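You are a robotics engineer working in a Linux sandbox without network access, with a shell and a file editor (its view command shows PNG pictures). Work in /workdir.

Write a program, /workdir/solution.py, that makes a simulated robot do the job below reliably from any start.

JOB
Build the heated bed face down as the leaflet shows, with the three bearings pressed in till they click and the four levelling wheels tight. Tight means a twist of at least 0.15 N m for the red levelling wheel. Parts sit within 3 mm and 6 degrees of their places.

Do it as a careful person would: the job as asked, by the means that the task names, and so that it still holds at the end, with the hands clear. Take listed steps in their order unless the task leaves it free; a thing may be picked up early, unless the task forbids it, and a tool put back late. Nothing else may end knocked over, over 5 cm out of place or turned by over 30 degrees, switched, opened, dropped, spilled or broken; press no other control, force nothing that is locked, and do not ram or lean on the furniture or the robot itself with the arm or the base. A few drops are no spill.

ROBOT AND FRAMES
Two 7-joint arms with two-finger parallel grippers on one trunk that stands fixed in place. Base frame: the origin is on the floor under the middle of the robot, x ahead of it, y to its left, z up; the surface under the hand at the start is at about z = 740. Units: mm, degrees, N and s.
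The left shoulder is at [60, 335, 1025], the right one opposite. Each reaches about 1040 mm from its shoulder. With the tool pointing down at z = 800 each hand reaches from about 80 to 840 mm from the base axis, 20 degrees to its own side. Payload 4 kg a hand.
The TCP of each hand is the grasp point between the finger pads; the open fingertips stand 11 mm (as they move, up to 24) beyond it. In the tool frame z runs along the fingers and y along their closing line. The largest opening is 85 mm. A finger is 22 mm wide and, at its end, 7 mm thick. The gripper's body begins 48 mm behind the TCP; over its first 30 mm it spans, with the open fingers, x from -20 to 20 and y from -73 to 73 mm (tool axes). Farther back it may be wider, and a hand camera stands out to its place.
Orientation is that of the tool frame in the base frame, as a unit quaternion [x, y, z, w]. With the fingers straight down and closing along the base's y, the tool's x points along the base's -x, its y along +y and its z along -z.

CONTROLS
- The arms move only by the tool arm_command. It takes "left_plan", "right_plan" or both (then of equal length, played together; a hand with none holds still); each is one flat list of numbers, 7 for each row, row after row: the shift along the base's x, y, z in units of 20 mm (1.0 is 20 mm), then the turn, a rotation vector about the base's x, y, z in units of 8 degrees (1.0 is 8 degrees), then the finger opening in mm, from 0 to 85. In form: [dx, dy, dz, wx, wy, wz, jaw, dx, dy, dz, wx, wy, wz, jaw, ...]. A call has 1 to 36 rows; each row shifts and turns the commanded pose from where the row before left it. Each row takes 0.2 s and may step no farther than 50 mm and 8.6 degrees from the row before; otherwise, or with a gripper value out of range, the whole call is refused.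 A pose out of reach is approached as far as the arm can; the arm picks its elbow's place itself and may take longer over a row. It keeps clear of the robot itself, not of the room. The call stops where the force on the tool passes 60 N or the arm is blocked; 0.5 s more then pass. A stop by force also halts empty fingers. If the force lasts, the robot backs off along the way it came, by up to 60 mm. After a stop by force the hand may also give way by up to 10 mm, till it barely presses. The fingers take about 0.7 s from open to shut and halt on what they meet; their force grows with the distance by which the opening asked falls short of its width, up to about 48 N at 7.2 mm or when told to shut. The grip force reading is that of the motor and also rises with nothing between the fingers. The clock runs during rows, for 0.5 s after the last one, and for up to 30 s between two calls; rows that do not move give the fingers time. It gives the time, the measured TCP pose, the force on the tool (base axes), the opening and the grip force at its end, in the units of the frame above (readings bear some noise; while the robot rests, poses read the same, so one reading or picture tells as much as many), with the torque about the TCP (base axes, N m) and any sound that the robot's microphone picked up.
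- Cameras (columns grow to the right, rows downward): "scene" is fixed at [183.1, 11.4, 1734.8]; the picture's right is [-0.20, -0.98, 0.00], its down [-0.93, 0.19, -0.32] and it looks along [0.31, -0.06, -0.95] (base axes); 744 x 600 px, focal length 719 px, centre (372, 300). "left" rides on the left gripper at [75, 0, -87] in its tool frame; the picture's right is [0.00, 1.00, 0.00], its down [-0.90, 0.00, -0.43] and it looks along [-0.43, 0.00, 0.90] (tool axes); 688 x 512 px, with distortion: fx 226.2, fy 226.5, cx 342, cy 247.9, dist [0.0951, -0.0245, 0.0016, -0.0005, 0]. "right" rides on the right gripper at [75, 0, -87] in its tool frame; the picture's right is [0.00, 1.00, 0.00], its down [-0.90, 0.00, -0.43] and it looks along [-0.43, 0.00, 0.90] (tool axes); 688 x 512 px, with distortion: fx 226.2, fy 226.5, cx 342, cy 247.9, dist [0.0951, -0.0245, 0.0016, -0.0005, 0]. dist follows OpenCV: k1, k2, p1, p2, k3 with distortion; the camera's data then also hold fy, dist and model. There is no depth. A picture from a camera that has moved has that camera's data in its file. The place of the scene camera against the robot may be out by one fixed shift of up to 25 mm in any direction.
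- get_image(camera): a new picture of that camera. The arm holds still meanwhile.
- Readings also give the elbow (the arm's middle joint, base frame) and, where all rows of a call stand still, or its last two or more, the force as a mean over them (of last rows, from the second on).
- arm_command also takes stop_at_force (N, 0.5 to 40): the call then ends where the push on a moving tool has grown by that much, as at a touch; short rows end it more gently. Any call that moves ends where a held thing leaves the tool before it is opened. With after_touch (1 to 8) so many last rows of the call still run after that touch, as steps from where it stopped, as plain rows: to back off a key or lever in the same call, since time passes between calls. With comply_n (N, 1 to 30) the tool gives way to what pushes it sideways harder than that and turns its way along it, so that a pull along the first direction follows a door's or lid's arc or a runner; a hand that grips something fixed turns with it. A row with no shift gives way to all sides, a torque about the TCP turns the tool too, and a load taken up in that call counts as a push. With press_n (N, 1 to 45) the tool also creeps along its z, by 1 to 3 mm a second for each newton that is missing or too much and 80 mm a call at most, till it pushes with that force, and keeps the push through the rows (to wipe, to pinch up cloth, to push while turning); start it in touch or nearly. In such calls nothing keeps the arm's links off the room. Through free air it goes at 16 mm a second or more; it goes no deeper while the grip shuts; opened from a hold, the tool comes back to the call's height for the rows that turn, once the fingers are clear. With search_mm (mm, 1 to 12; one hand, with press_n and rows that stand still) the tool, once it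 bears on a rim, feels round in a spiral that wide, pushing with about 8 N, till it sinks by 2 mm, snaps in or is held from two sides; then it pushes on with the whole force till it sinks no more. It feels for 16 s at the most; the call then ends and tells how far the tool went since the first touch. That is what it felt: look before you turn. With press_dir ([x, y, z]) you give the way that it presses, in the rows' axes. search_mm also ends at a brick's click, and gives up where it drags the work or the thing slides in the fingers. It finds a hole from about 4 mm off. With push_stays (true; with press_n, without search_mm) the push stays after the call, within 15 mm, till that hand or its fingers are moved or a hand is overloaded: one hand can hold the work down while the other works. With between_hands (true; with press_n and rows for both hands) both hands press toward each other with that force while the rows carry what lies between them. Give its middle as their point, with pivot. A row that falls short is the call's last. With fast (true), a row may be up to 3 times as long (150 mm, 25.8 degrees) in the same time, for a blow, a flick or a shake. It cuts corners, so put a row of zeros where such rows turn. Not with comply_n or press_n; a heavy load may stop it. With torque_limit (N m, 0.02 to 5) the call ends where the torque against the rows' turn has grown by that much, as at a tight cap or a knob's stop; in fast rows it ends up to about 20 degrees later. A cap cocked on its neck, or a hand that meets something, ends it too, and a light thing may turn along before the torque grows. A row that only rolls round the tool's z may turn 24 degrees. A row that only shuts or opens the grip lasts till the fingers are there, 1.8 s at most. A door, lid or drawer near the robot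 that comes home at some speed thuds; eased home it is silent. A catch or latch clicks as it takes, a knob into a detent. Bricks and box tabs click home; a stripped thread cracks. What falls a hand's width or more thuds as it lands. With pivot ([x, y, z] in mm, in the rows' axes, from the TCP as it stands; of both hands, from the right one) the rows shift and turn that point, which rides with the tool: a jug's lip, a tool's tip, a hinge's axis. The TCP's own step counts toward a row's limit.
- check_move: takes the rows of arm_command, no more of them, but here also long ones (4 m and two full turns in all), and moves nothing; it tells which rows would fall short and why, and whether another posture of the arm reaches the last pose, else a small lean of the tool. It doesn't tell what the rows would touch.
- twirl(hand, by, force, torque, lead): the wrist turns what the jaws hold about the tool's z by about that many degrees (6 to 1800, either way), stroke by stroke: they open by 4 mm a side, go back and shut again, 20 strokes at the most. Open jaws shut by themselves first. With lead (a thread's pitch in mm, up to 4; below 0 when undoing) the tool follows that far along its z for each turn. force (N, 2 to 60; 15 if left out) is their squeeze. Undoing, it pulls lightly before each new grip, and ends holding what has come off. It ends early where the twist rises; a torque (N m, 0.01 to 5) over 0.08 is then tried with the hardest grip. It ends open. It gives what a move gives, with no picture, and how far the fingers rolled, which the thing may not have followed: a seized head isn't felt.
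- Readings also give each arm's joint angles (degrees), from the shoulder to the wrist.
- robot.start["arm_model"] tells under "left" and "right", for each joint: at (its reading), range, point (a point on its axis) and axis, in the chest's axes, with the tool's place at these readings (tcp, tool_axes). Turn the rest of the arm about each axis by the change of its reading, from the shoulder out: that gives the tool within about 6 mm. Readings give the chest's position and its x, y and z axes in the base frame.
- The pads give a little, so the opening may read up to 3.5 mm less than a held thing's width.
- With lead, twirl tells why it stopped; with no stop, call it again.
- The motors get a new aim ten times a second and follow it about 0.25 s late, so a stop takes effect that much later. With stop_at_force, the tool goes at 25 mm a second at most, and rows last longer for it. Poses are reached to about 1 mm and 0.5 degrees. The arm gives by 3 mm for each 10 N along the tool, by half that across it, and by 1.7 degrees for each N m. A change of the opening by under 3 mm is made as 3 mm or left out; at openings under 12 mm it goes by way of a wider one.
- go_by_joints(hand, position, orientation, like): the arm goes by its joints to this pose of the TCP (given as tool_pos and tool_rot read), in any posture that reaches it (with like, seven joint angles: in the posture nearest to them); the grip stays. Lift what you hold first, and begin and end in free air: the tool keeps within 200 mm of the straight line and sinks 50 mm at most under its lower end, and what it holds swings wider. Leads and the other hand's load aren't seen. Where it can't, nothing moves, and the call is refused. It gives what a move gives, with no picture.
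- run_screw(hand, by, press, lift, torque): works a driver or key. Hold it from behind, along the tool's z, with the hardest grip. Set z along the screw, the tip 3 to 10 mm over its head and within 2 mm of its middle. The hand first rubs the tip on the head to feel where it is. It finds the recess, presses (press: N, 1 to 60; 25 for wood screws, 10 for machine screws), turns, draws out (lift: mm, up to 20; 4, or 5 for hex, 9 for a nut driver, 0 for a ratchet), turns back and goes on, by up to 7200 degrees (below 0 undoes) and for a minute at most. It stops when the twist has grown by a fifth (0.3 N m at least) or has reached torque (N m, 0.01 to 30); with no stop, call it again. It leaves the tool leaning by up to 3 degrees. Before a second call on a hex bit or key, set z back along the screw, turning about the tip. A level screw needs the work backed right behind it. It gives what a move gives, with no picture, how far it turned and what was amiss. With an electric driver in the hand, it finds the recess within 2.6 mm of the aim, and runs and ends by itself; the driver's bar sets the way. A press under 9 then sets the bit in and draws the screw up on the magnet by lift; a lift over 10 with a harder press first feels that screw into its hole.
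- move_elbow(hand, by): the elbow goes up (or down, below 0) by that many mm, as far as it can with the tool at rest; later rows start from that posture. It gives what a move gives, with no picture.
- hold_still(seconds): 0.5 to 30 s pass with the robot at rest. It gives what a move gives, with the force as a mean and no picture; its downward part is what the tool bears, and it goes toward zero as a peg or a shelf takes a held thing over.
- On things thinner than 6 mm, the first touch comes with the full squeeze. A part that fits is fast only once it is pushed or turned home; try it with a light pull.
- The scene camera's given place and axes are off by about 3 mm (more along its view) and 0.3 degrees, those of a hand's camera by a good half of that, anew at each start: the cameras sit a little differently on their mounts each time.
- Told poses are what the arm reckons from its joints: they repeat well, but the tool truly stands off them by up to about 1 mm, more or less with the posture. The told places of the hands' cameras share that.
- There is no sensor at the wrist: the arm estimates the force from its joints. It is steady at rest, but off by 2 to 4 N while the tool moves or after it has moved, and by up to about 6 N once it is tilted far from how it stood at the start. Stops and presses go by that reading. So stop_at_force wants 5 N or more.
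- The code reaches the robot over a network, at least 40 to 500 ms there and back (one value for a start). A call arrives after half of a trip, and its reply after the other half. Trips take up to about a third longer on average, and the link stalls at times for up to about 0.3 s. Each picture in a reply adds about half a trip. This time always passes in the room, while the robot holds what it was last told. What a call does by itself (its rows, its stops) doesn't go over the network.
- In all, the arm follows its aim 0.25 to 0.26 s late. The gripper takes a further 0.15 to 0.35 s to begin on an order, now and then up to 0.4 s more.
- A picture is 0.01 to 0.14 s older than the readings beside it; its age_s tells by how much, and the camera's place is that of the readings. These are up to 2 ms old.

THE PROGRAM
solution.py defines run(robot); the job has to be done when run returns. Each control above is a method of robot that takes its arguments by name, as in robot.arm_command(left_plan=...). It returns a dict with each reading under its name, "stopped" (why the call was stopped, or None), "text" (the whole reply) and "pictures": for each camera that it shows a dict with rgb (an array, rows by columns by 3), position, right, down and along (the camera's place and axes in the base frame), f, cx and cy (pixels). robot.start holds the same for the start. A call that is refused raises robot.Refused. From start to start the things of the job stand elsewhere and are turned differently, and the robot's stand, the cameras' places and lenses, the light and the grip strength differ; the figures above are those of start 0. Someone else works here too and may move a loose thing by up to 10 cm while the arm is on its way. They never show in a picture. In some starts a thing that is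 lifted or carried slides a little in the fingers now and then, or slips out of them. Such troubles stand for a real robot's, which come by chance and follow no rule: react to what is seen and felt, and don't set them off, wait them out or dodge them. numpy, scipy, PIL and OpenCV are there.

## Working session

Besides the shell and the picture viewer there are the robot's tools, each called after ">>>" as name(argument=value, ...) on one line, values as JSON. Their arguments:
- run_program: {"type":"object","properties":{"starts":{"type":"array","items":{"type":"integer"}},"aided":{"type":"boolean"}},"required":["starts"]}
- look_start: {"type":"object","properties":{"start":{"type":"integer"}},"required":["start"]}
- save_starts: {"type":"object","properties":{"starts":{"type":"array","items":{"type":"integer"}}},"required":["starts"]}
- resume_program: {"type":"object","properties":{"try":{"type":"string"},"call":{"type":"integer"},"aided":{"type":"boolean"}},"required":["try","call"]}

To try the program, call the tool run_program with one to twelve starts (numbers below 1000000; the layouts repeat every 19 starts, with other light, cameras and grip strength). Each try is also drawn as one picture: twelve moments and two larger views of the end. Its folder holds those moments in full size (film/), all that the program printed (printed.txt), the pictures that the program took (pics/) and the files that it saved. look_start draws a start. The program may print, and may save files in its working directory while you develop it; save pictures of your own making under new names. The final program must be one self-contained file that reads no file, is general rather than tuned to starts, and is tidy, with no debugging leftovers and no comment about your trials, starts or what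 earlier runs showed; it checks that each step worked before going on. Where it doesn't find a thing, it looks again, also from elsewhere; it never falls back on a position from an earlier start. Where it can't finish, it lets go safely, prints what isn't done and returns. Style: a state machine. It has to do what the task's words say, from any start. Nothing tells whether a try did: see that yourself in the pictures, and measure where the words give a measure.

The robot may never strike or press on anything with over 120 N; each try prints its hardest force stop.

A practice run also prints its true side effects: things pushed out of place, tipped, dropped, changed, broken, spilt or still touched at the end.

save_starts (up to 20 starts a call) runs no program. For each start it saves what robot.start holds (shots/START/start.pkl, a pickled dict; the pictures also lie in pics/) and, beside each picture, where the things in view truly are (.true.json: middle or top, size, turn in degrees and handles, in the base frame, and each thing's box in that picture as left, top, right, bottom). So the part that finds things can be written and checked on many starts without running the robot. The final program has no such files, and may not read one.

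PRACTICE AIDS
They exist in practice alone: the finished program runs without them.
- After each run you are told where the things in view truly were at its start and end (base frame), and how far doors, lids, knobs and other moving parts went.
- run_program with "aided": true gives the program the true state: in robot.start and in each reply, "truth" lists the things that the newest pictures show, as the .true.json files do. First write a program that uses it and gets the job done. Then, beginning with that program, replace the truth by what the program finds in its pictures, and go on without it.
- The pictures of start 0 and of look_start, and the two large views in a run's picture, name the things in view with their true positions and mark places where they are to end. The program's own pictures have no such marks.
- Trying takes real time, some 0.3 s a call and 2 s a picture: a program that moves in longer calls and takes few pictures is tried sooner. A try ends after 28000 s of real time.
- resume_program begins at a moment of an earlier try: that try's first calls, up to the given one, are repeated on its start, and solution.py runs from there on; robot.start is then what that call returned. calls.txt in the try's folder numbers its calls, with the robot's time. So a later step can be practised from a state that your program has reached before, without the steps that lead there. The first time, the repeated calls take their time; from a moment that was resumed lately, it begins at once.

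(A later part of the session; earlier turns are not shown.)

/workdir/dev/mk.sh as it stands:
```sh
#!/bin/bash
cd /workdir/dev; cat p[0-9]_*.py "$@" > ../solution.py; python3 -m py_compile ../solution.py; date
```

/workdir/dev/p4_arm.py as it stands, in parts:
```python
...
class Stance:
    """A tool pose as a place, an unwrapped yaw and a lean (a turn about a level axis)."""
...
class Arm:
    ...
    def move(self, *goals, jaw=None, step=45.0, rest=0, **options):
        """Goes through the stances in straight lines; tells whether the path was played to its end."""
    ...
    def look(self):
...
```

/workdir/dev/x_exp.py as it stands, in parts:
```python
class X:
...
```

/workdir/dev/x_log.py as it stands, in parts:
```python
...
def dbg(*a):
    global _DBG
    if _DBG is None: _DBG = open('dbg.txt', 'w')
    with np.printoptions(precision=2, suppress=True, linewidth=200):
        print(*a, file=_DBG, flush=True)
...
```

View /workdir/tmp/a.png

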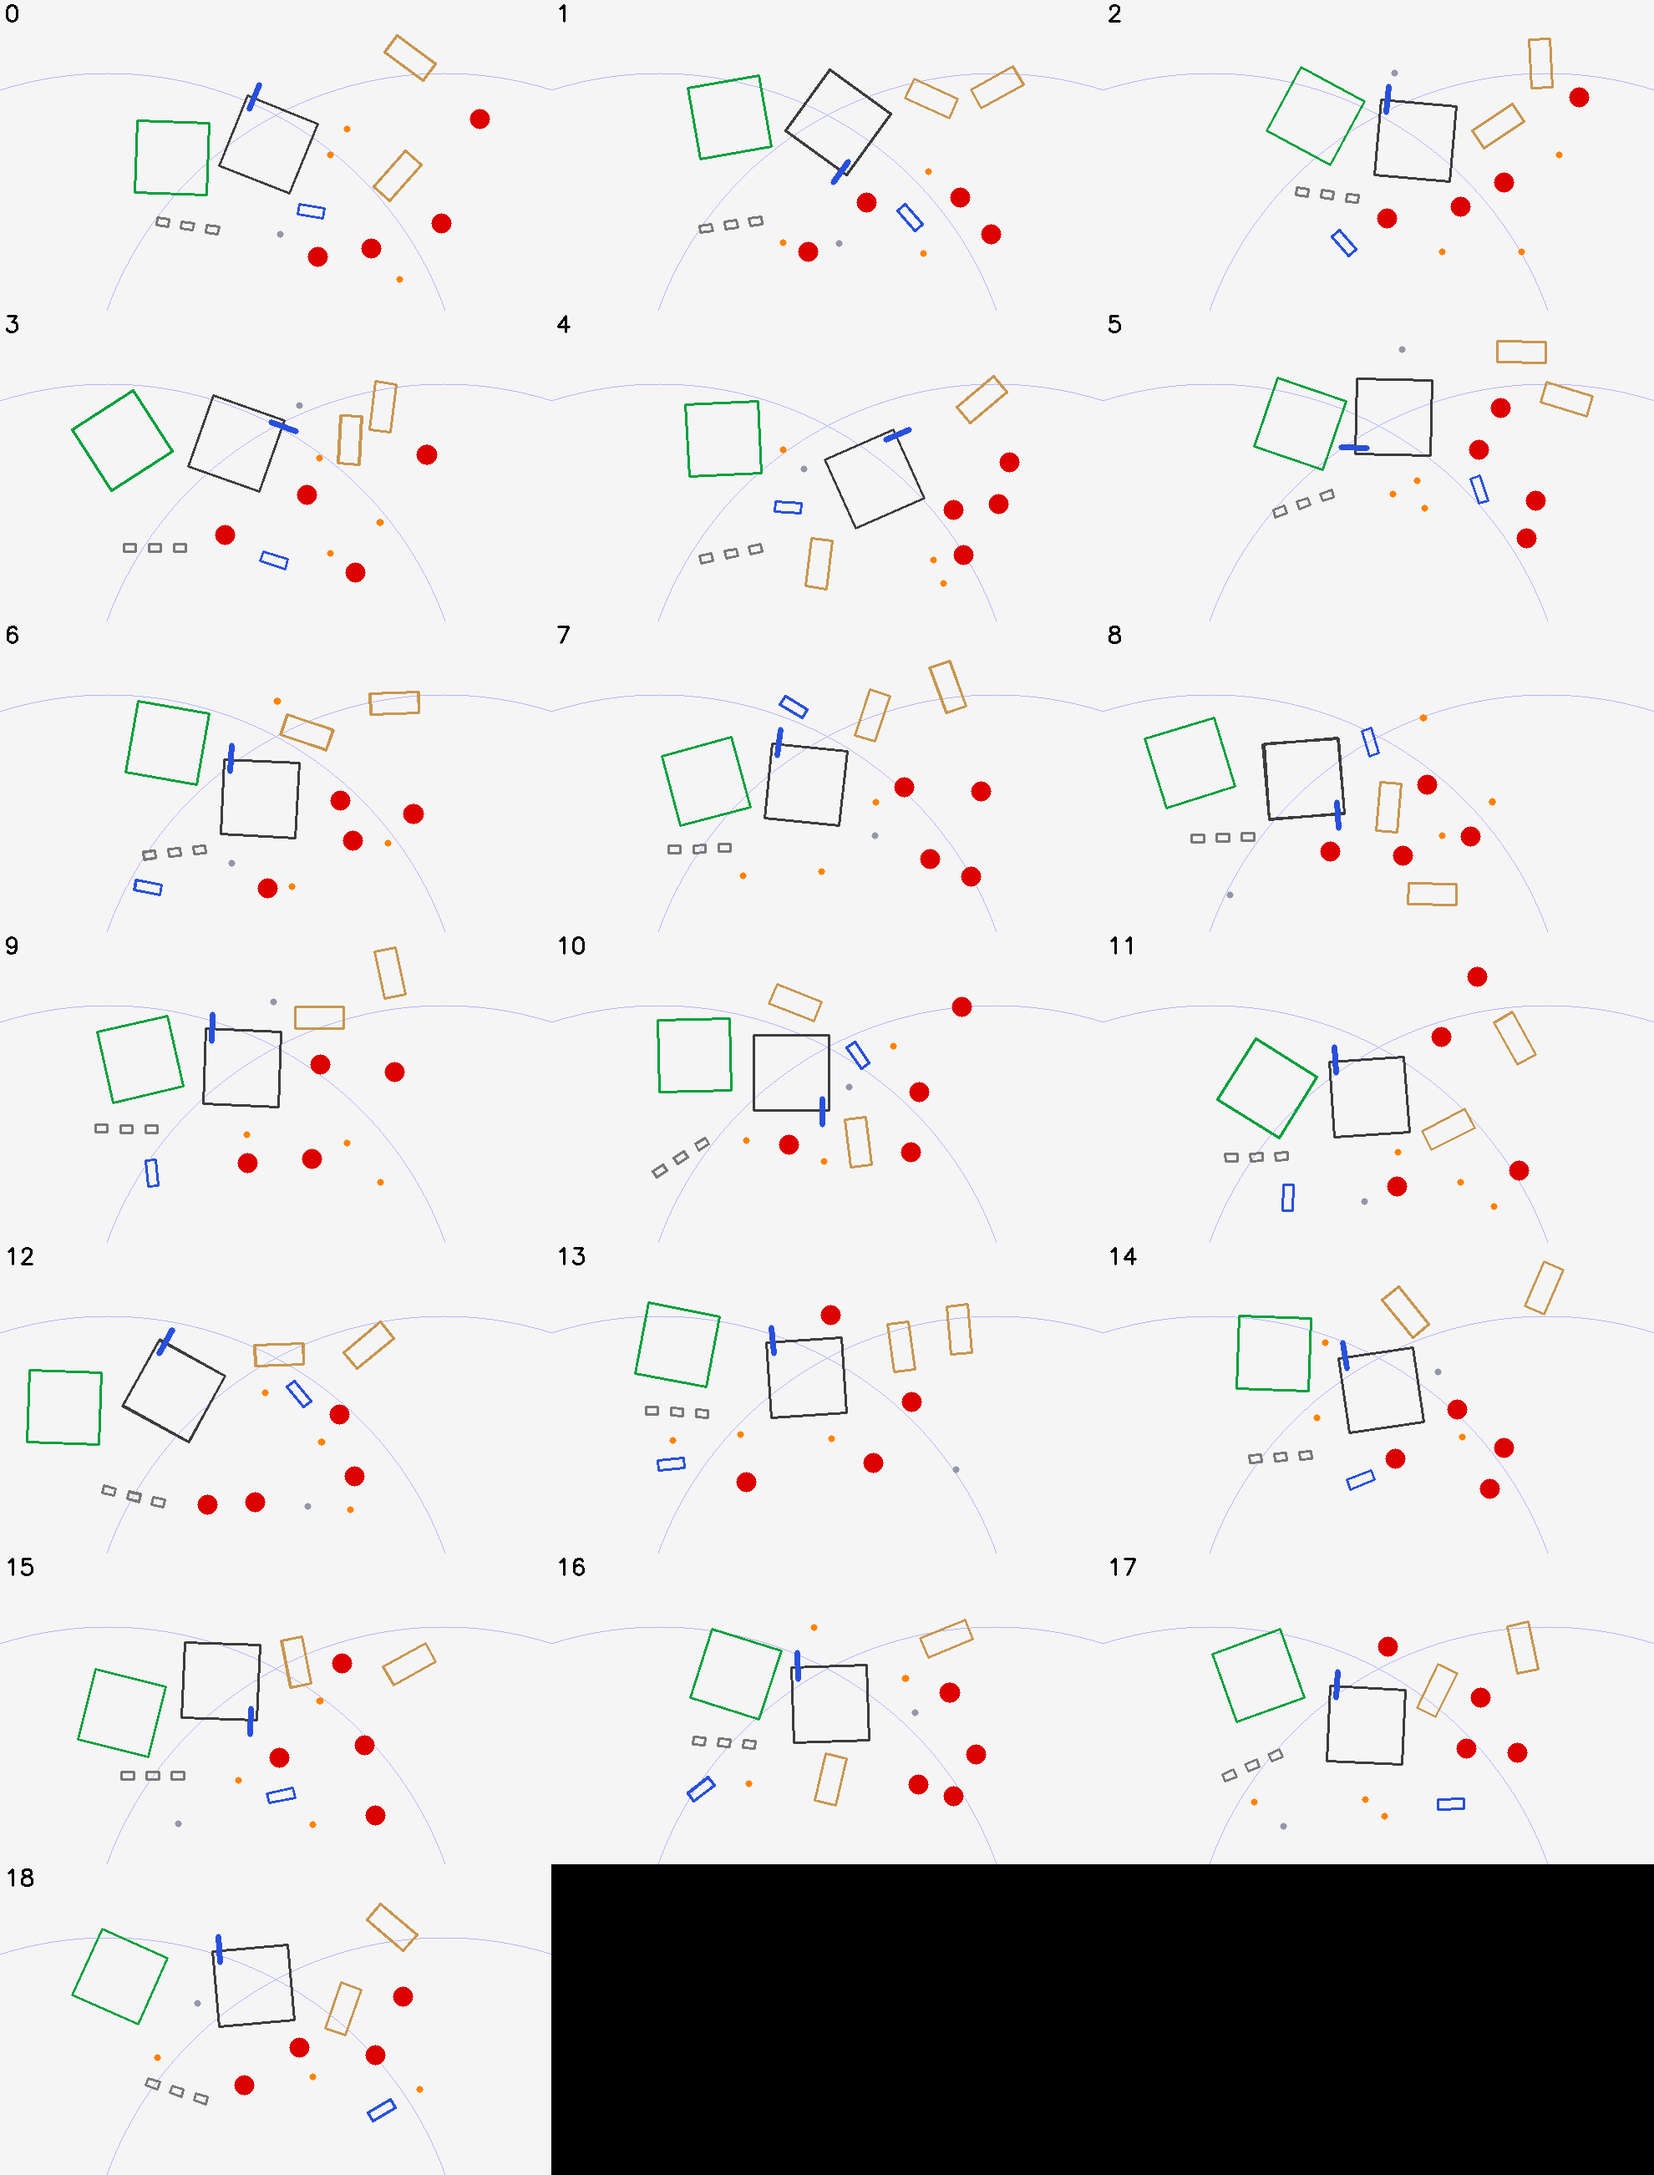

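```bash
cd /workdir/dev; cat > e7.py <<'E'
def run(robot):
    s=X(robot); L,R=s.L,s.R
    L.mount=np.zeros(6); R.mount=np.zeros(6)
    for a in (R,L): a.move(Stance([500,210*a.side,985],0)); a.look()
    for a in (R,L): a.move(Stance([670,210*a.side,985],0)); a.look()
    dbg('end',s.robot.n)
E
./mk.sh x_log.py x_exp.py e7.py; python3 - <<'E'
import pickle
for i in range(0,39,3):
    d=pickle.load(open(f'/workdir/shots/{i}/start.pkl','rb')); print(i,d['left_tool_pos'],d['right_tool_pos'],d['chest position'],d['left_tool_rot'])
E
```

```text
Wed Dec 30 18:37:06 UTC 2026
0 [521.9, 152.0, 1022.7] [524.4, -344.4, 985.5] [-0.1, -0.2, 1024.7] [-0.001, 1.0, 0.0, 0.0]
3 [435.6, 146.6, 1055.6] [505.4, -200.1, 982.0] [0.0, -0.1, 1024.8] [0.0, 1.0, 0.0, 0.0]
6 [498.8, 216.1, 1060.9] [443.6, -119.4, 1054.7] [0.1, 0.0, 1024.8] [0.0, 1.0, 0.0, 0.001]
9 [515.9, 358.2, 1032.4] [430.8, -160.9, 1060.8] [0.0, 0.3, 1024.9] [-0.001, 1.0, 0.001, 0.001]
12 [492.5, 360.0, 1075.4] [517.1, -167.8, 975.0] [-0.0, -0.1, 1024.8] [-0.001, 1.0, 0.0, 0.0]
15 [415.2, 197.7, 1078.7] [499.5, -215.3, 1030.2] [-0.1, -0.0, 1024.8] [-0.001, 1.0, 0.0, 0.0]
18 [504.1, 201.7, 993.6] [420.0, -188.4, 1081.1] [0.0, 0.0, 1025.0] [0.0, 1.0, -0.001, 0.001]
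21 [513.4, 177.6, 987.8] [447.3, -307.8, 1076.1] [-0.0, 0.0, 1024.8] [-0.001, 1.0, 0.0, 0.0]
24 [441.1, 130.6, 1067.8] [451.5, -302.8, 1064.4] [0.1, 0.0, 1024.9] [0.0, 1.0, 0.0, 0.0]
27 [483.3, 248.5, 1065.4] [501.3, -209.5, 1007.5] [0.1, 0.1, 1024.9] [-0.001, 1.0, 0.0, 0.0]
30 [440.4, 131.9, 1060.4] [482.2, -251.5, 1064.6] [-0.0, 0.1, 1025.1] [-0.001, 1.0, 0.0, 0.0]
33 [438.6, 137.9, 1052.6] [476.9, -260.2, 1005.0] [0.1, 0.1, 1024.9] [-0.001, 1.0, 0.0, 0.0]
36 [507.6, 194.5, 1035.2] [520.7, -156.7, 973.6] [-0.1, -0.2, 1024.7] [-0.001, 1.0, 0.0, 0.0]
```

>>> run_program(starts=[19,20,21,22,23,24,25,26,27,28], aided=true)

```text
start 19: the program ran to its end; ended at 7 s after 8 calls; force stops 0; side effects: none; picture: runs/014_start19/film.png
truly, at the start (base frame, mm): heated bed plate middle [632.0, 15.0, 759.0], turned -112.0 degrees; cork pad middle [570.0, -242.0, 745.0], turned 49.0 degrees; cork pad middle [805.0, -268.0, 745.0], turned 143.0 degrees; cable bracket middle [499.0, -70.0, 748.0], turned 171.0 degrees; short spacer middle [453.0, -9.0, 747.0], turned -177.0 degrees; long spacer middle [664.0, -142.0, 749.0], turned -121.0 degrees; long spacer middle [364.0, -247.0, 749.0], turned 2.0 degrees; long spacer middle [612.0, -109.0, 749.0], turned 61.0 degrees; bed carriage middle [606.0, 207.0, 751.0], turned 88.0 degrees; red levelling wheel middle [409.0, -84.0, 747.0], turned 78.0 degrees; red levelling wheel middle [475.0, -330.0, 747.0], turned 110.0 degrees; red levelling wheel middle [683.0, -407.0, 747.0], turned -4.0 degrees; red levelling wheel middle [425.0, -190.0, 747.0], turned 56.0 degrees; linear bearing middle [477.0, 226.0, 752.0], turned -98.0 degrees; linear bearing middle [470.0, 177.0, 752.0], turned -98.0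 degrees; linear bearing middle [463.0, 127.0, 752.0], turned -98.0 degrees
truly, at the end (base frame, mm): heated bed plate middle [632.0, 15.0, 759.0], turned -112.0 degrees; cork pad middle [570.0, -242.0, 745.0], turned 49.0 degrees; cork pad middle [805.0, -268.0, 745.0], turned 143.0 degrees; cable bracket middle [499.0, -70.0, 748.0], turned 171.0 degrees; short spacer middle [453.0, -9.0, 747.0], turned -177.0 degrees; long spacer middle [664.0, -142.0, 749.0], turned -121.0 degrees; long spacer middle [364.0, -247.0, 749.0], turned 2.0 degrees; long spacer middle [612.0, -109.0, 749.0], turned 61.0 degrees; bed carriage middle [606.0, 207.0, 751.0], turned 88.0 degrees; red levelling wheel middle [409.0, -84.0, 747.0], turned 78.0 degrees; red levelling wheel middle [475.0, -330.0, 747.0], turned 110.0 degrees; red levelling wheel middle [683.0, -407.0, 747.0], turned -4.0 degrees; red levelling wheel middle [425.0, -190.0, 747.0], turned 56.0 degrees; linear bearing middle [477.0, 226.0, 752.0], turned -98.0 degrees; linear bearing middle [470.0, 177.0, 752.0], turned -98.0 degrees; linear bearing middle [463.0, 127.0, 752.0], turned -98.0 degrees

start 20: the program ran to its end; ended at 6 s after 8 calls; force stops 0; side effects: none; picture: runs/014_start20/film.png
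truly, at the start (base frame, mm): heated bed plate middle [677.0, -22.0, 759.0], turned 54.0 degrees; cork pad middle [724.0, -208.0, 745.0], turned 155.0 degrees; cork pad middle [747.0, -339.0, 745.0], turned 29.0 degrees; cable bracket middle [487.0, -165.0, 748.0], turned 131.0 degrees; short spacer middle [435.0, -23.0, 747.0], turned 160.0 degrees; long spacer middle [415.0, -192.0, 749.0], turned 78.0 degrees; long spacer middle [437.0, 88.0, 749.0], turned -162.0 degrees; long spacer middle [579.0, -202.0, 749.0], turned -68.0 degrees; bed carriage middle [687.0, 195.0, 751.0], turned -170.0 degrees; red levelling wheel middle [517.0, -78.0, 747.0], turned 31.0 degrees; red levelling wheel middle [526.0, -265.0, 747.0], turned -141.0 degrees; red levelling wheel middle [454.0, -327.0, 747.0], turned -85.0 degrees; red levelling wheel middle [419.0, 38.0, 747.0], turned 2.0 degrees; linear bearing middle [465.0, 242.0, 752.0], turned -82.0 degrees; linear bearing middle [472.0, 192.0, 752.0], turned -82.0 degrees; linear bearing middle [479.0, 143.0, 752.0], turned -82.0 degrees
truly, at the end (base frame, mm): heated bed plate middle [677.0, -22.0, 759.0], turned 54.0 degrees; cork pad middle [724.0, -208.0, 745.0], turned 155.0 degrees; cork pad middle [747.0, -339.0, 745.0], turned 29.0 degrees; cable bracket middle [487.0, -165.0, 748.0], turned 131.0 degrees; short spacer middle [435.0, -23.0, 747.0], turned 160.0 degrees; long spacer middle [415.0, -192.0, 749.0], turned 78.0 degrees; long spacer middle [579.0, -202.0, 749.0], turned -68.0 degrees; bed carriage middle [687.0, 195.0, 751.0], turned -170.0 degrees; red levelling wheel middle [517.0, -78.0, 747.0], turned 31.0 degrees; red levelling wheel middle [526.0, -265.0, 747.0], turned -141.0 degrees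; red levelling wheel middle [454.0, -327.0, 747.0], turned -85.0 degrees; red levelling wheel middle [419.0, 38.0, 747.0], turned 2.0 degrees; linear bearing middle [465.0, 242.0, 752.0], turned -82.0 degrees; linear bearing middle [472.0, 192.0, 752.0], turned -82.0 degrees; linear bearing middle [479.0, 143.0, 752.0], turned -82.0 degrees; electric cross screwdriver middle [738.0, 416.0, 899.0], turned 0.0 degrees

start 21: the program ran to its end; ended at 8 s after 8 calls; force stops 0; side effects: none; picture: runs/014_start21/film.png
truly, at the start (base frame, mm): heated bed plate middle [640.0, -73.0, 759.0], turned -95.0 degrees; cork pad middle [669.0, -238.0, 745.0], turned -146.0 degrees; cork pad middle [794.0, -324.0, 745.0], turned -87.0 degrees; cable bracket middle [436.0, 69.0, 748.0], turned -49.0 degrees; short spacer middle [775.0, -32.0, 747.0], turned -82.0 degrees; long spacer middle [612.0, -360.0, 749.0], turned 97.0 degrees; long spacer middle [418.0, -126.0, 749.0], turned -110.0 degrees; long spacer middle [419.0, -285.0, 749.0], turned -144.0 degrees; bed carriage middle [689.0, 126.0, 751.0], turned -28.0 degrees; red levelling wheel middle [556.0, -250.0, 747.0], turned -47.0 degrees; red levelling wheel middle [726.0, -400.0, 747.0], turned 18.0 degrees; red levelling wheel middle [509.0, -163.0, 747.0], turned -152.0 degrees; red levelling wheel middle [485.0, -16.0, 747.0], turned 83.0 degrees; linear bearing middle [538.0, 152.0, 752.0], turned -97.0 degrees; linear bearing middle [532.0, 102.0, 752.0], turned -97.0 degrees; linear bearing middle [525.0, 53.0, 752.0], turned -97.0 degrees
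truly, at the end (base frame, mm): heated bed plate middle [640.0, -73.0, 759.0], turned -95.0 degrees; cork pad middle [669.0, -238.0, 745.0], turned -146.0 degrees; cork pad middle [794.0, -324.0, 745.0], turned -87.0 degrees; cable bracket middle [436.0, 69.0, 748.0], turned -49.0 degrees; short spacer middle [775.0, -32.0, 747.0], turned -82.0 degrees; long spacer middle [612.0, -360.0, 749.0], turned 97.0 degrees; long spacer middle [418.0, -126.0, 749.0], turned -110.0 degrees; long spacer middle [419.0, -285.0, 749.0], turned -144.0 degrees; bed carriage middle [689.0, 126.0, 751.0], turned -28.0 degrees; red levelling wheel middle [556.0, -250.0, 747.0], turned -47.0 degrees; red levelling wheel middle [726.0, -400.0, 747.0], turned 18.0 degrees; red levelling wheel middle [509.0, -163.0, 747.0], turned -152.0 degrees; red levelling wheel middle [485.0, -16.0, 747.0], turned 83.0 degrees; linear bearing middle [538.0, 152.0, 752.0], turned -97.0 degrees; linear bearing middle [532.0, 102.0, 752.0], turned -97.0 degrees; linear bearing middle [525.0, 53.0, 752.0], turned -97.0 degrees

start 22: the program ran to its end; ended at 8 s after 8 calls; force stops 0; side effects: none; picture: runs/014_start22/film.png
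truly, at the start (base frame, mm): heated bed plate middle [656.0, 79.0, 759.0], turned 161.0 degrees; cork pad middle [663.0, -147.0, 745.0], turned -93.0 degrees; cork pad middle [729.0, -213.0, 745.0], turned -97.0 degrees; cable bracket middle [423.0, 4.0, 748.0], turned 162.0 degrees; short spacer middle [732.0, -46.0, 747.0], turned -4.0 degrees; long spacer middle [627.0, -86.0, 749.0], turned -53.0 degrees; long spacer middle [437.0, -109.0, 749.0], turned 166.0 degrees; long spacer middle [498.0, -207.0, 749.0], turned 63.0 degrees; bed carriage middle [662.0, 307.0, 751.0], turned 33.0 degrees; red levelling wheel middle [633.0, -300.0, 747.0], turned -131.0 degrees; red levelling wheel middle [553.0, -62.0, 747.0], turned -52.0 degrees; red levelling wheel middle [473.0, 101.0, 747.0], turned -150.0 degrees; red levelling wheel middle [399.0, -158.0, 747.0], turned -89.0 degrees; linear bearing middle [448.0, 292.0, 752.0], turned -91.0 degrees; linear bearing middle [448.0, 242.0, 752.0], turned -91.0 degrees; linear bearing middle [447.0, 192.0, 752.0], turned -91.0 degrees
truly, at the end (base frame, mm): heated bed plate middle [656.0, 79.0, 759.0], turned 161.0 degrees; cork pad middle [663.0, -147.0, 745.0], turned -93.0 degrees; cork pad middle [729.0, -213.0, 745.0], turned -97.0 degrees; cable bracket middle [423.0, 4.0, 748.0], turned 162.0 degrees; short spacer middle [732.0, -46.0, 747.0], turned -4.0 degrees; long spacer middle [627.0, -86.0, 749.0], turned -53.0 degrees; long spacer middle [437.0, -109.0, 749.0], turned 166.0 degrees; long spacer middle [498.0, -207.0, 749.0], turned 63.0 degrees; bed carriage middle [662.0, 307.0, 751.0], turned 33.0 degrees; red levelling wheel middle [633.0, -300.0, 747.0], turned -131.0 degrees; red levelling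 wheel middle [553.0, -62.0, 747.0], turned -52.0 degrees; red levelling wheel middle [473.0, 101.0, 747.0], turned -150.0 degrees; red levelling wheel middle [399.0, -158.0, 747.0], turned -89.0 degrees; linear bearing middle [448.0, 292.0, 752.0], turned -91.0 degrees; linear bearing middle [448.0, 242.0, 752.0], turned -91.0 degrees; linear bearing middle [447.0, 192.0, 752.0], turned -91.0 degrees

start 23: the program ran to its end; ended at 7 s after 8 calls; force stops 0; side effects: none; picture: runs/014_start23/film.png
truly, at the start (base frame, mm): heated bed plate middle [585.0, -94.0, 759.0], turned -156.0 degrees; cork pad middle [416.0, 16.0, 745.0], turned 83.0 degrees; cork pad middle [743.0, -308.0, 745.0], turned 40.0 degrees; cable bracket middle [528.0, 78.0, 748.0], turned 177.0 degrees; short spacer middle [605.0, 46.0, 747.0], turned 85.0 degrees; long spacer middle [423.0, -212.0, 749.0], turned -8.0 degrees; long spacer middle [376.0, -232.0, 749.0], turned -104.0 degrees; long spacer middle [644.0, 89.0, 749.0], turned -95.0 degrees; bed carriage middle [665.0, 207.0, 751.0], turned -177.0 degrees; red levelling wheel middle [524.0, -251.0, 747.0], turned 159.0 degrees; red levelling wheel middle [433.0, -271.0, 747.0], turned -90.0 degrees; red levelling wheel middle [619.0, -363.0, 747.0], turned -126.0 degrees; red levelling wheel middle [535.0, -342.0, 747.0], turned 87.0 degrees; linear bearing middle [427.0, 242.0, 752.0], turned -79.0 degrees; linear bearing middle [436.0, 192.0, 752.0], turned -79.0 degrees; linear bearing middle [445.0, 143.0, 752.0], turned -79.0 degrees
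truly, at the end (base frame, mm): heated bed plate middle [585.0, -94.0, 759.0], turned -156.0 degrees; cork pad middle [416.0, 16.0, 745.0], turned 83.0 degrees; cork pad middle [743.0, -308.0, 745.0], turned 40.0 degrees; cable bracket middle [528.0, 78.0, 748.0], turned 177.0 degrees; short spacer middle [605.0, 46.0, 747.0], turned 85.0 degrees; long spacer middle [423.0, -212.0, 749.0], turned -8.0 degrees; long spacer middle [376.0, -232.0, 749.0], turned -104.0 degrees; long spacer middle [644.0, 89.0, 749.0], turned -95.0 degrees; bed carriage middle [665.0, 207.0, 751.0], turned -177.0 degrees; red levelling wheel middle [524.0, -251.0, 747.0], turned 159.0 degrees; red levelling wheel middle [433.0, -271.0, 747.0], turned -90.0 degrees; red levelling wheel middle [619.0, -363.0, 747.0], turned -126.0 degrees; red levelling wheel middle [535.0, -342.0, 747.0], turned 87.0 degrees; linear bearing middle [427.0, 242.0, 752.0], turned -79.0 degrees; linear bearing middle [436.0, 192.0, 752.0], turned -79.0 degrees; linear bearing middle [445.0, 143.0, 752.0], turned -79.0 degrees

start 24: the program ran to its end; ended at 7 s after 8 calls; force stops 0; side effects: none; picture: runs/014_start24/film.png
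truly, at the start (base frame, mm): heated bed plate middle [708.0, -30.0, 759.0], turned -1.0 degrees; cork pad middle [838.0, -285.0, 745.0], turned 179.0 degrees; cork pad middle [744.0, -375.0, 745.0], turned 163.0 degrees; cable bracket middle [564.0, -201.0, 748.0], turned 108.0 degrees; short spacer middle [844.0, -46.0, 747.0], turned -67.0 degrees; long spacer middle [526.0, -91.0, 749.0], turned 111.0 degrees; long spacer middle [582.0, -76.0, 749.0], turned -110.0 degrees; long spacer middle [555.0, -29.0, 749.0], turned -164.0 degrees; bed carriage middle [695.0, 157.0, 751.0], turned -109.0 degrees; red levelling wheel middle [643.0, -200.0, 747.0], turned -128.0 degrees; red levelling wheel middle [726.0, -243.0, 747.0], turned -30.0 degrees; red levelling wheel middle [466.0, -295.0, 747.0], turned 35.0 degrees; red levelling wheel middle [541.0, -314.0, 747.0], turned 135.0 degrees; linear bearing middle [520.0, 197.0, 752.0], turned -71.0 degrees; linear bearing middle [536.0, 150.0, 752.0], turned -71.0 degrees; linear bearing middle [552.0, 103.0, 752.0], turned -71.0 degrees
truly, at the end (base frame, mm): heated bed plate middle [708.0, -30.0, 759.0], turned -1.0 degrees; cork pad middle [838.0, -285.0, 745.0], turned 179.0 degrees; cork pad middle [744.0, -375.0, 745.0], turned 163.0 degrees; cable bracket middle [564.0, -201.0, 748.0], turned 108.0 degrees; short spacer middle [844.0, -46.0, 747.0], turned -67.0 degrees; long spacer middle [526.0, -91.0, 749.0], turned 111.0 degrees; long spacer middle [582.0, -76.0, 749.0], turned -110.0 degrees; long spacer middle [555.0, -29.0, 749.0], turned -164.0 degrees; bed carriage middle [695.0, 157.0, 751.0], turned -109.0 degrees; red levelling wheel middle [643.0, -200.0, 747.0], turned -128.0 degrees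; red levelling wheel middle [726.0, -243.0, 747.0], turned -30.0 degrees; red levelling wheel middle [466.0, -295.0, 747.0], turned 35.0 degrees; red levelling wheel middle [541.0, -314.0, 747.0], turned 135.0 degrees; linear bearing middle [520.0, 197.0, 752.0], turned -71.0 degrees; linear bearing middle [536.0, 150.0, 752.0], turned -71.0 degrees; linear bearing middle [552.0, 103.0, 752.0], turned -71.0 degrees

start 25: the program ran to its end; ended at 7 s after 8 calls; force stops 0; side effects: none; picture: runs/014_start25/film.png
truly, at the start (base frame, mm): heated bed plate middle [567.0, 32.0, 759.0], turned -93.0 degrees; cork pad middle [700.0, -61.0, 745.0], turned 161.0 degrees; cork pad middle [758.0, -236.0, 745.0], turned 2.0 degrees; cable bracket middle [390.0, 256.0, 748.0], turned 170.0 degrees; short spacer middle [438.0, 88.0, 747.0], turned -180.0 degrees; long spacer middle [479.0, -224.0, 749.0], turned -161.0 degrees; long spacer middle [762.0, -2.0, 749.0], turned -79.0 degrees; long spacer middle [391.0, -32.0, 749.0], turned 92.0 degrees; bed carriage middle [678.0, 217.0, 751.0], turned 170.0 degrees; red levelling wheel middle [536.0, -274.0, 747.0], turned 6.0 degrees; red levelling wheel middle [563.0, -128.0, 747.0], turned 47.0 degrees; red levelling wheel middle [483.0, -154.0, 747.0], turned -158.0 degrees; red levelling wheel middle [388.0, 16.0, 747.0], turned 97.0 degrees; linear bearing middle [454.0, 253.0, 752.0], turned -84.0 degrees; linear bearing middle [460.0, 203.0, 752.0], turned -84.0 degrees; linear bearing middle [465.0, 153.0, 752.0], turned -84.0 degrees
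truly, at the end (base frame, mm): heated bed plate middle [567.0, 32.0, 759.0], turned -93.0 degrees; cork pad middle [700.0, -61.0, 745.0], turned 161.0 degrees; cork pad middle [758.0, -236.0, 745.0], turned 2.0 degrees; cable bracket middle [390.0, 256.0, 748.0], turned 170.0 degrees; short spacer middle [438.0, 88.0, 747.0], turned -180.0 degrees; long spacer middle [479.0, -224.0, 749.0], turned -161.0 degrees; long spacer middle [762.0, -2.0, 749.0], turned -79.0 degrees; long spacer middle [391.0, -32.0, 749.0], turned 92.0 degrees; bed carriage middle [678.0, 217.0, 751.0], turned 170.0 degrees; red levelling wheel middle [536.0, -274.0, 747.0], turned 6.0 degrees; red levelling wheel middle [563.0, -128.0, 747.0], turned 47.0 degrees; red levelling wheel middle [483.0, -154.0, 747.0], turned -158.0 degrees; red levelling wheel middle [388.0, 16.0, 747.0], turned 97.0 degrees; linear bearing middle [454.0, 253.0, 752.0], turned -84.0 degrees; linear bearing middle [460.0, 203.0, 752.0], turned -84.0 degrees; linear bearing middle [465.0, 153.0, 752.0], turned -84.0 degrees

start 26: the program ran to its end; ended at 7 s after 8 calls; force stops 0; side effects: none; picture: runs/014_start26/film.png
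truly, at the start (base frame, mm): heated bed plate middle [595.0, 43.0, 759.0], turned -96.0 degrees; cork pad middle [733.0, -90.0, 745.0], turned -108.0 degrees; cork pad middle [790.0, -241.0, 745.0], turned -70.0 degrees; cable bracket middle [750.0, 67.0, 748.0], turned -31.0 degrees; short spacer middle [493.0, -95.0, 747.0], turned -98.0 degrees; long spacer middle [421.0, 11.0, 749.0], turned -78.0 degrees; long spacer middle [413.0, 169.0, 749.0], turned -151.0 degrees; long spacer middle [560.0, -96.0, 749.0], turned -105.0 degrees; bed carriage middle [601.0, 242.0, 751.0], turned -165.0 degrees; red levelling wheel middle [590.0, -154.0, 747.0], turned 173.0 degrees; red levelling wheel middle [581.0, -307.0, 747.0], turned 92.0 degrees; red levelling wheel middle [411.0, -287.0, 747.0], turned 6.0 degrees; red levelling wheel middle [447.0, -205.0, 747.0], turned -46.0 degrees; linear bearing middle [466.0, 305.0, 752.0], turned -88.0 degrees; linear bearing middle [467.0, 255.0, 752.0], turned -88.0 degrees; linear bearing middle [469.0, 205.0, 752.0], turned -88.0 degrees
truly, at the end (base frame, mm): heated bed plate middle [595.0, 43.0, 759.0], turned -96.0 degrees; cork pad middle [733.0, -90.0, 745.0], turned -108.0 degrees; cork pad middle [790.0, -241.0, 745.0], turned -70.0 degrees; cable bracket middle [750.0, 67.0, 748.0], turned -31.0 degrees; short spacer middle [493.0, -95.0, 747.0], turned -98.0 degrees; long spacer middle [421.0, 11.0, 749.0], turned -78.0 degrees; long spacer middle [413.0, 169.0, 749.0], turned -151.0 degrees; long spacer middle [560.0, -96.0, 749.0], turned -105.0 degrees; bed carriage middle [601.0, 242.0, 751.0], turned -165.0 degrees; red levelling wheel middle [590.0, -154.0, 747.0], turned 173.0 degrees; red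 levelling wheel middle [581.0, -307.0, 747.0], turned 92.0 degrees; red levelling wheel middle [411.0, -287.0, 747.0], turned 6.0 degrees; red levelling wheel middle [447.0, -205.0, 747.0], turned -46.0 degrees; linear bearing middle [466.0, 305.0, 752.0], turned -88.0 degrees; linear bearing middle [467.0, 255.0, 752.0], turned -88.0 degrees; linear bearing middle [469.0, 205.0, 752.0], turned -88.0 degrees

start 27: the program ran to its end; ended at 8 s after 8 calls; force stops 0; side effects: none; picture: runs/014_start27/film.png
truly, at the start (base frame, mm): heated bed plate middle [607.0, 150.0, 759.0], turned 95.0 degrees; cork pad middle [377.0, -107.0, 745.0], turned -1.0 degrees; cork pad middle [550.0, -20.0, 745.0], turned 85.0 degrees; cable bracket middle [680.0, 17.0, 748.0], turned -73.0 degrees; short spacer middle [375.0, 296.0, 747.0], turned 28.0 degrees; long spacer middle [728.0, -89.0, 749.0], turned -121.0 degrees; long spacer middle [561.0, -226.0, 749.0], turned 87.0 degrees; long spacer middle [494.0, -126.0, 749.0], turned 90.0 degrees; bed carriage middle [639.0, 376.0, 751.0], turned -163.0 degrees; red levelling wheel middle [595.0, -96.0, 747.0], turned -27.0 degrees; red levelling wheel middle [461.0, 97.0, 747.0], turned -113.0 degrees; red levelling wheel middle [491.0, -184.0, 747.0], turned 106.0 degrees; red levelling wheel middle [453.0, -48.0, 747.0], turned 32.0 degrees; linear bearing middle [488.0, 361.0, 752.0], turned -89.0 degrees; linear bearing middle [489.0, 311.0, 752.0], turned -89.0 degrees; linear bearing middle [491.0, 261.0, 752.0], turned -89.0 degrees
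truly, at the end (base frame, mm): heated bed plate middle [607.0, 150.0, 759.0], turned 95.0 degrees; cork pad middle [377.0, -107.0, 745.0], turned -1.0 degrees; cork pad middle [550.0, -20.0, 745.0], turned 85.0 degrees; cable bracket middle [680.0, 17.0, 748.0], turned -73.0 degrees; short spacer middle [375.0, 296.0, 747.0], turned 28.0 degrees; long spacer middle [728.0, -89.0, 749.0], turned -121.0 degrees; long spacer middle [561.0, -226.0, 749.0], turned 87.0 degrees; long spacer middle [494.0, -126.0, 749.0], turned 90.0 degrees; bed carriage middle [639.0, 376.0, 751.0], turned -163.0 degrees; red levelling wheel middle [595.0, -96.0, 747.0], turned -27.0 degrees; red levelling wheel middle [461.0, 97.0, 747.0], turned -113.0 degrees; red levelling wheel middle [491.0, -184.0, 747.0], turned 106.0 degrees; red levelling wheel middle [453.0, -48.0, 747.0], turned 32.0 degrees; linear bearing middle [488.0, 361.0, 752.0], turned -89.0 degrees; linear bearing middle [489.0, 311.0, 752.0], turned -89.0 degrees; linear bearing middle [491.0, 261.0, 752.0], turned -89.0 degrees

start 28: the program ran to its end; ended at 7 s after 8 calls; force stops 0; side effects: none; picture: runs/014_start28/film.png
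truly, at the start (base frame, mm): heated bed plate middle [650.0, 68.0, 759.0], turned -92.0 degrees; cork pad middle [750.0, -87.0, 745.0], turned -180.0 degrees; cork pad middle [839.0, -227.0, 745.0], turned 102.0 degrees; cable bracket middle [440.0, 247.0, 748.0], turned 96.0 degrees; short spacer middle [782.0, 5.0, 747.0], turned -156.0 degrees; long spacer middle [421.0, -208.0, 749.0], turned 28.0 degrees; long spacer middle [516.0, 59.0, 749.0], turned 14.0 degrees; long spacer middle [500.0, -142.0, 749.0], turned 147.0 degrees; bed carriage middle [667.0, 271.0, 751.0], turned 13.0 degrees; red levelling wheel middle [642.0, -237.0, 747.0], turned 133.0 degrees; red levelling wheel middle [468.0, -71.0, 747.0], turned -44.0 degrees; red levelling wheel middle [656.0, -88.0, 747.0], turned -42.0 degrees; red levelling wheel middle [460.0, 56.0, 747.0], turned -26.0 degrees; linear bearing middle [529.0, 348.0, 752.0], turned -91.0 degrees; linear bearing middle [528.0, 298.0, 752.0], turned -91.0 degrees; linear bearing middle [528.0, 248.0, 752.0], turned -91.0 degrees
truly, at the end (base frame, mm): heated bed plate middle [650.0, 68.0, 759.0], turned -92.0 degrees; cork pad middle [750.0, -87.0, 745.0], turned -180.0 degrees; cork pad middle [839.0, -227.0, 745.0], turned 102.0 degrees; cable bracket middle [440.0, 247.0, 748.0], turned 96.0 degrees; short spacer middle [782.0, 5.0, 747.0], turned -156.0 degrees; long spacer middle [421.0, -208.0, 749.0], turned 28.0 degrees; long spacer middle [516.0, 59.0, 749.0], turned 14.0 degrees; long spacer middle [500.0, -142.0, 749.0], turned 147.0 degrees; bed carriage middle [667.0, 271.0, 751.0], turned 13.0 degrees; red levelling wheel middle [642.0, -237.0, 747.0], turned 133.0 degrees; red levelling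 wheel middle [468.0, -71.0, 747.0], turned -44.0 degrees; red levelling wheel middle [656.0, -88.0, 747.0], turned -42.0 degrees; red levelling wheel middle [460.0, 56.0, 747.0], turned -26.0 degrees; linear bearing middle [529.0, 348.0, 752.0], turned -91.0 degrees; linear bearing middle [528.0, 298.0, 752.0], turned -91.0 degrees; linear bearing middle [528.0, 248.0, 752.0], turned -91.0 degrees
```

```bash
ls /workdir/runs; ls -la --time-style=full-iso /workdir/runs/*start2?/log.pkl
```

```text
002_start3
003_start3
004_start3
005_start17
005_start6
007_start17
008_start17
009_start17
010_start17
011_start17
012_start17
013_start17
014_start19
014_start20
014_start21
014_start22
014_start23
014_start24
014_start25
014_start26
014_start27
014_start28
-rw-r--r-- 1 agent agent 7714513 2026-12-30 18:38:15.819808931 +0000 /workdir/runs/014_start20/log.pkl
-rw-r--r-- 1 agent agent 7714606 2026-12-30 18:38:17.167808987 +0000 /workdir/runs/014_start21/log.pkl
-rw-r--r-- 1 agent agent 7714458 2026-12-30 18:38:32.851809649 +0000 /workdir/runs/014_start22/log.pkl
-rw-r--r-- 1 agent agent 7714865 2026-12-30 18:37:57.879808174 +0000 /workdir/runs/014_start23/log.pkl
-rw-r--r-- 1 agent agent 7714657 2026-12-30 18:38:15.319808909 +0000 /workdir/runs/014_start24/log.pkl
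-rw-r--r-- 1 agent agent 7714431 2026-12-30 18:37:57.923808176 +0000 /workdir/runs/014_start25/log.pkl
-rw-r--r-- 1 agent agent 7714473 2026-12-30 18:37:58.471808199 +0000 /workdir/runs/014_start26/log.pkl
-rw-r--r-- 1 agent agent 7714540 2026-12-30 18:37:58.179808187 +0000 /workdir/runs/014_start27/log.pkl
-rw-r--r-- 1 agent agent 7714539 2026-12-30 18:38:14.287808866 +0000 /workdir/runs/014_start28/log.pkl
```

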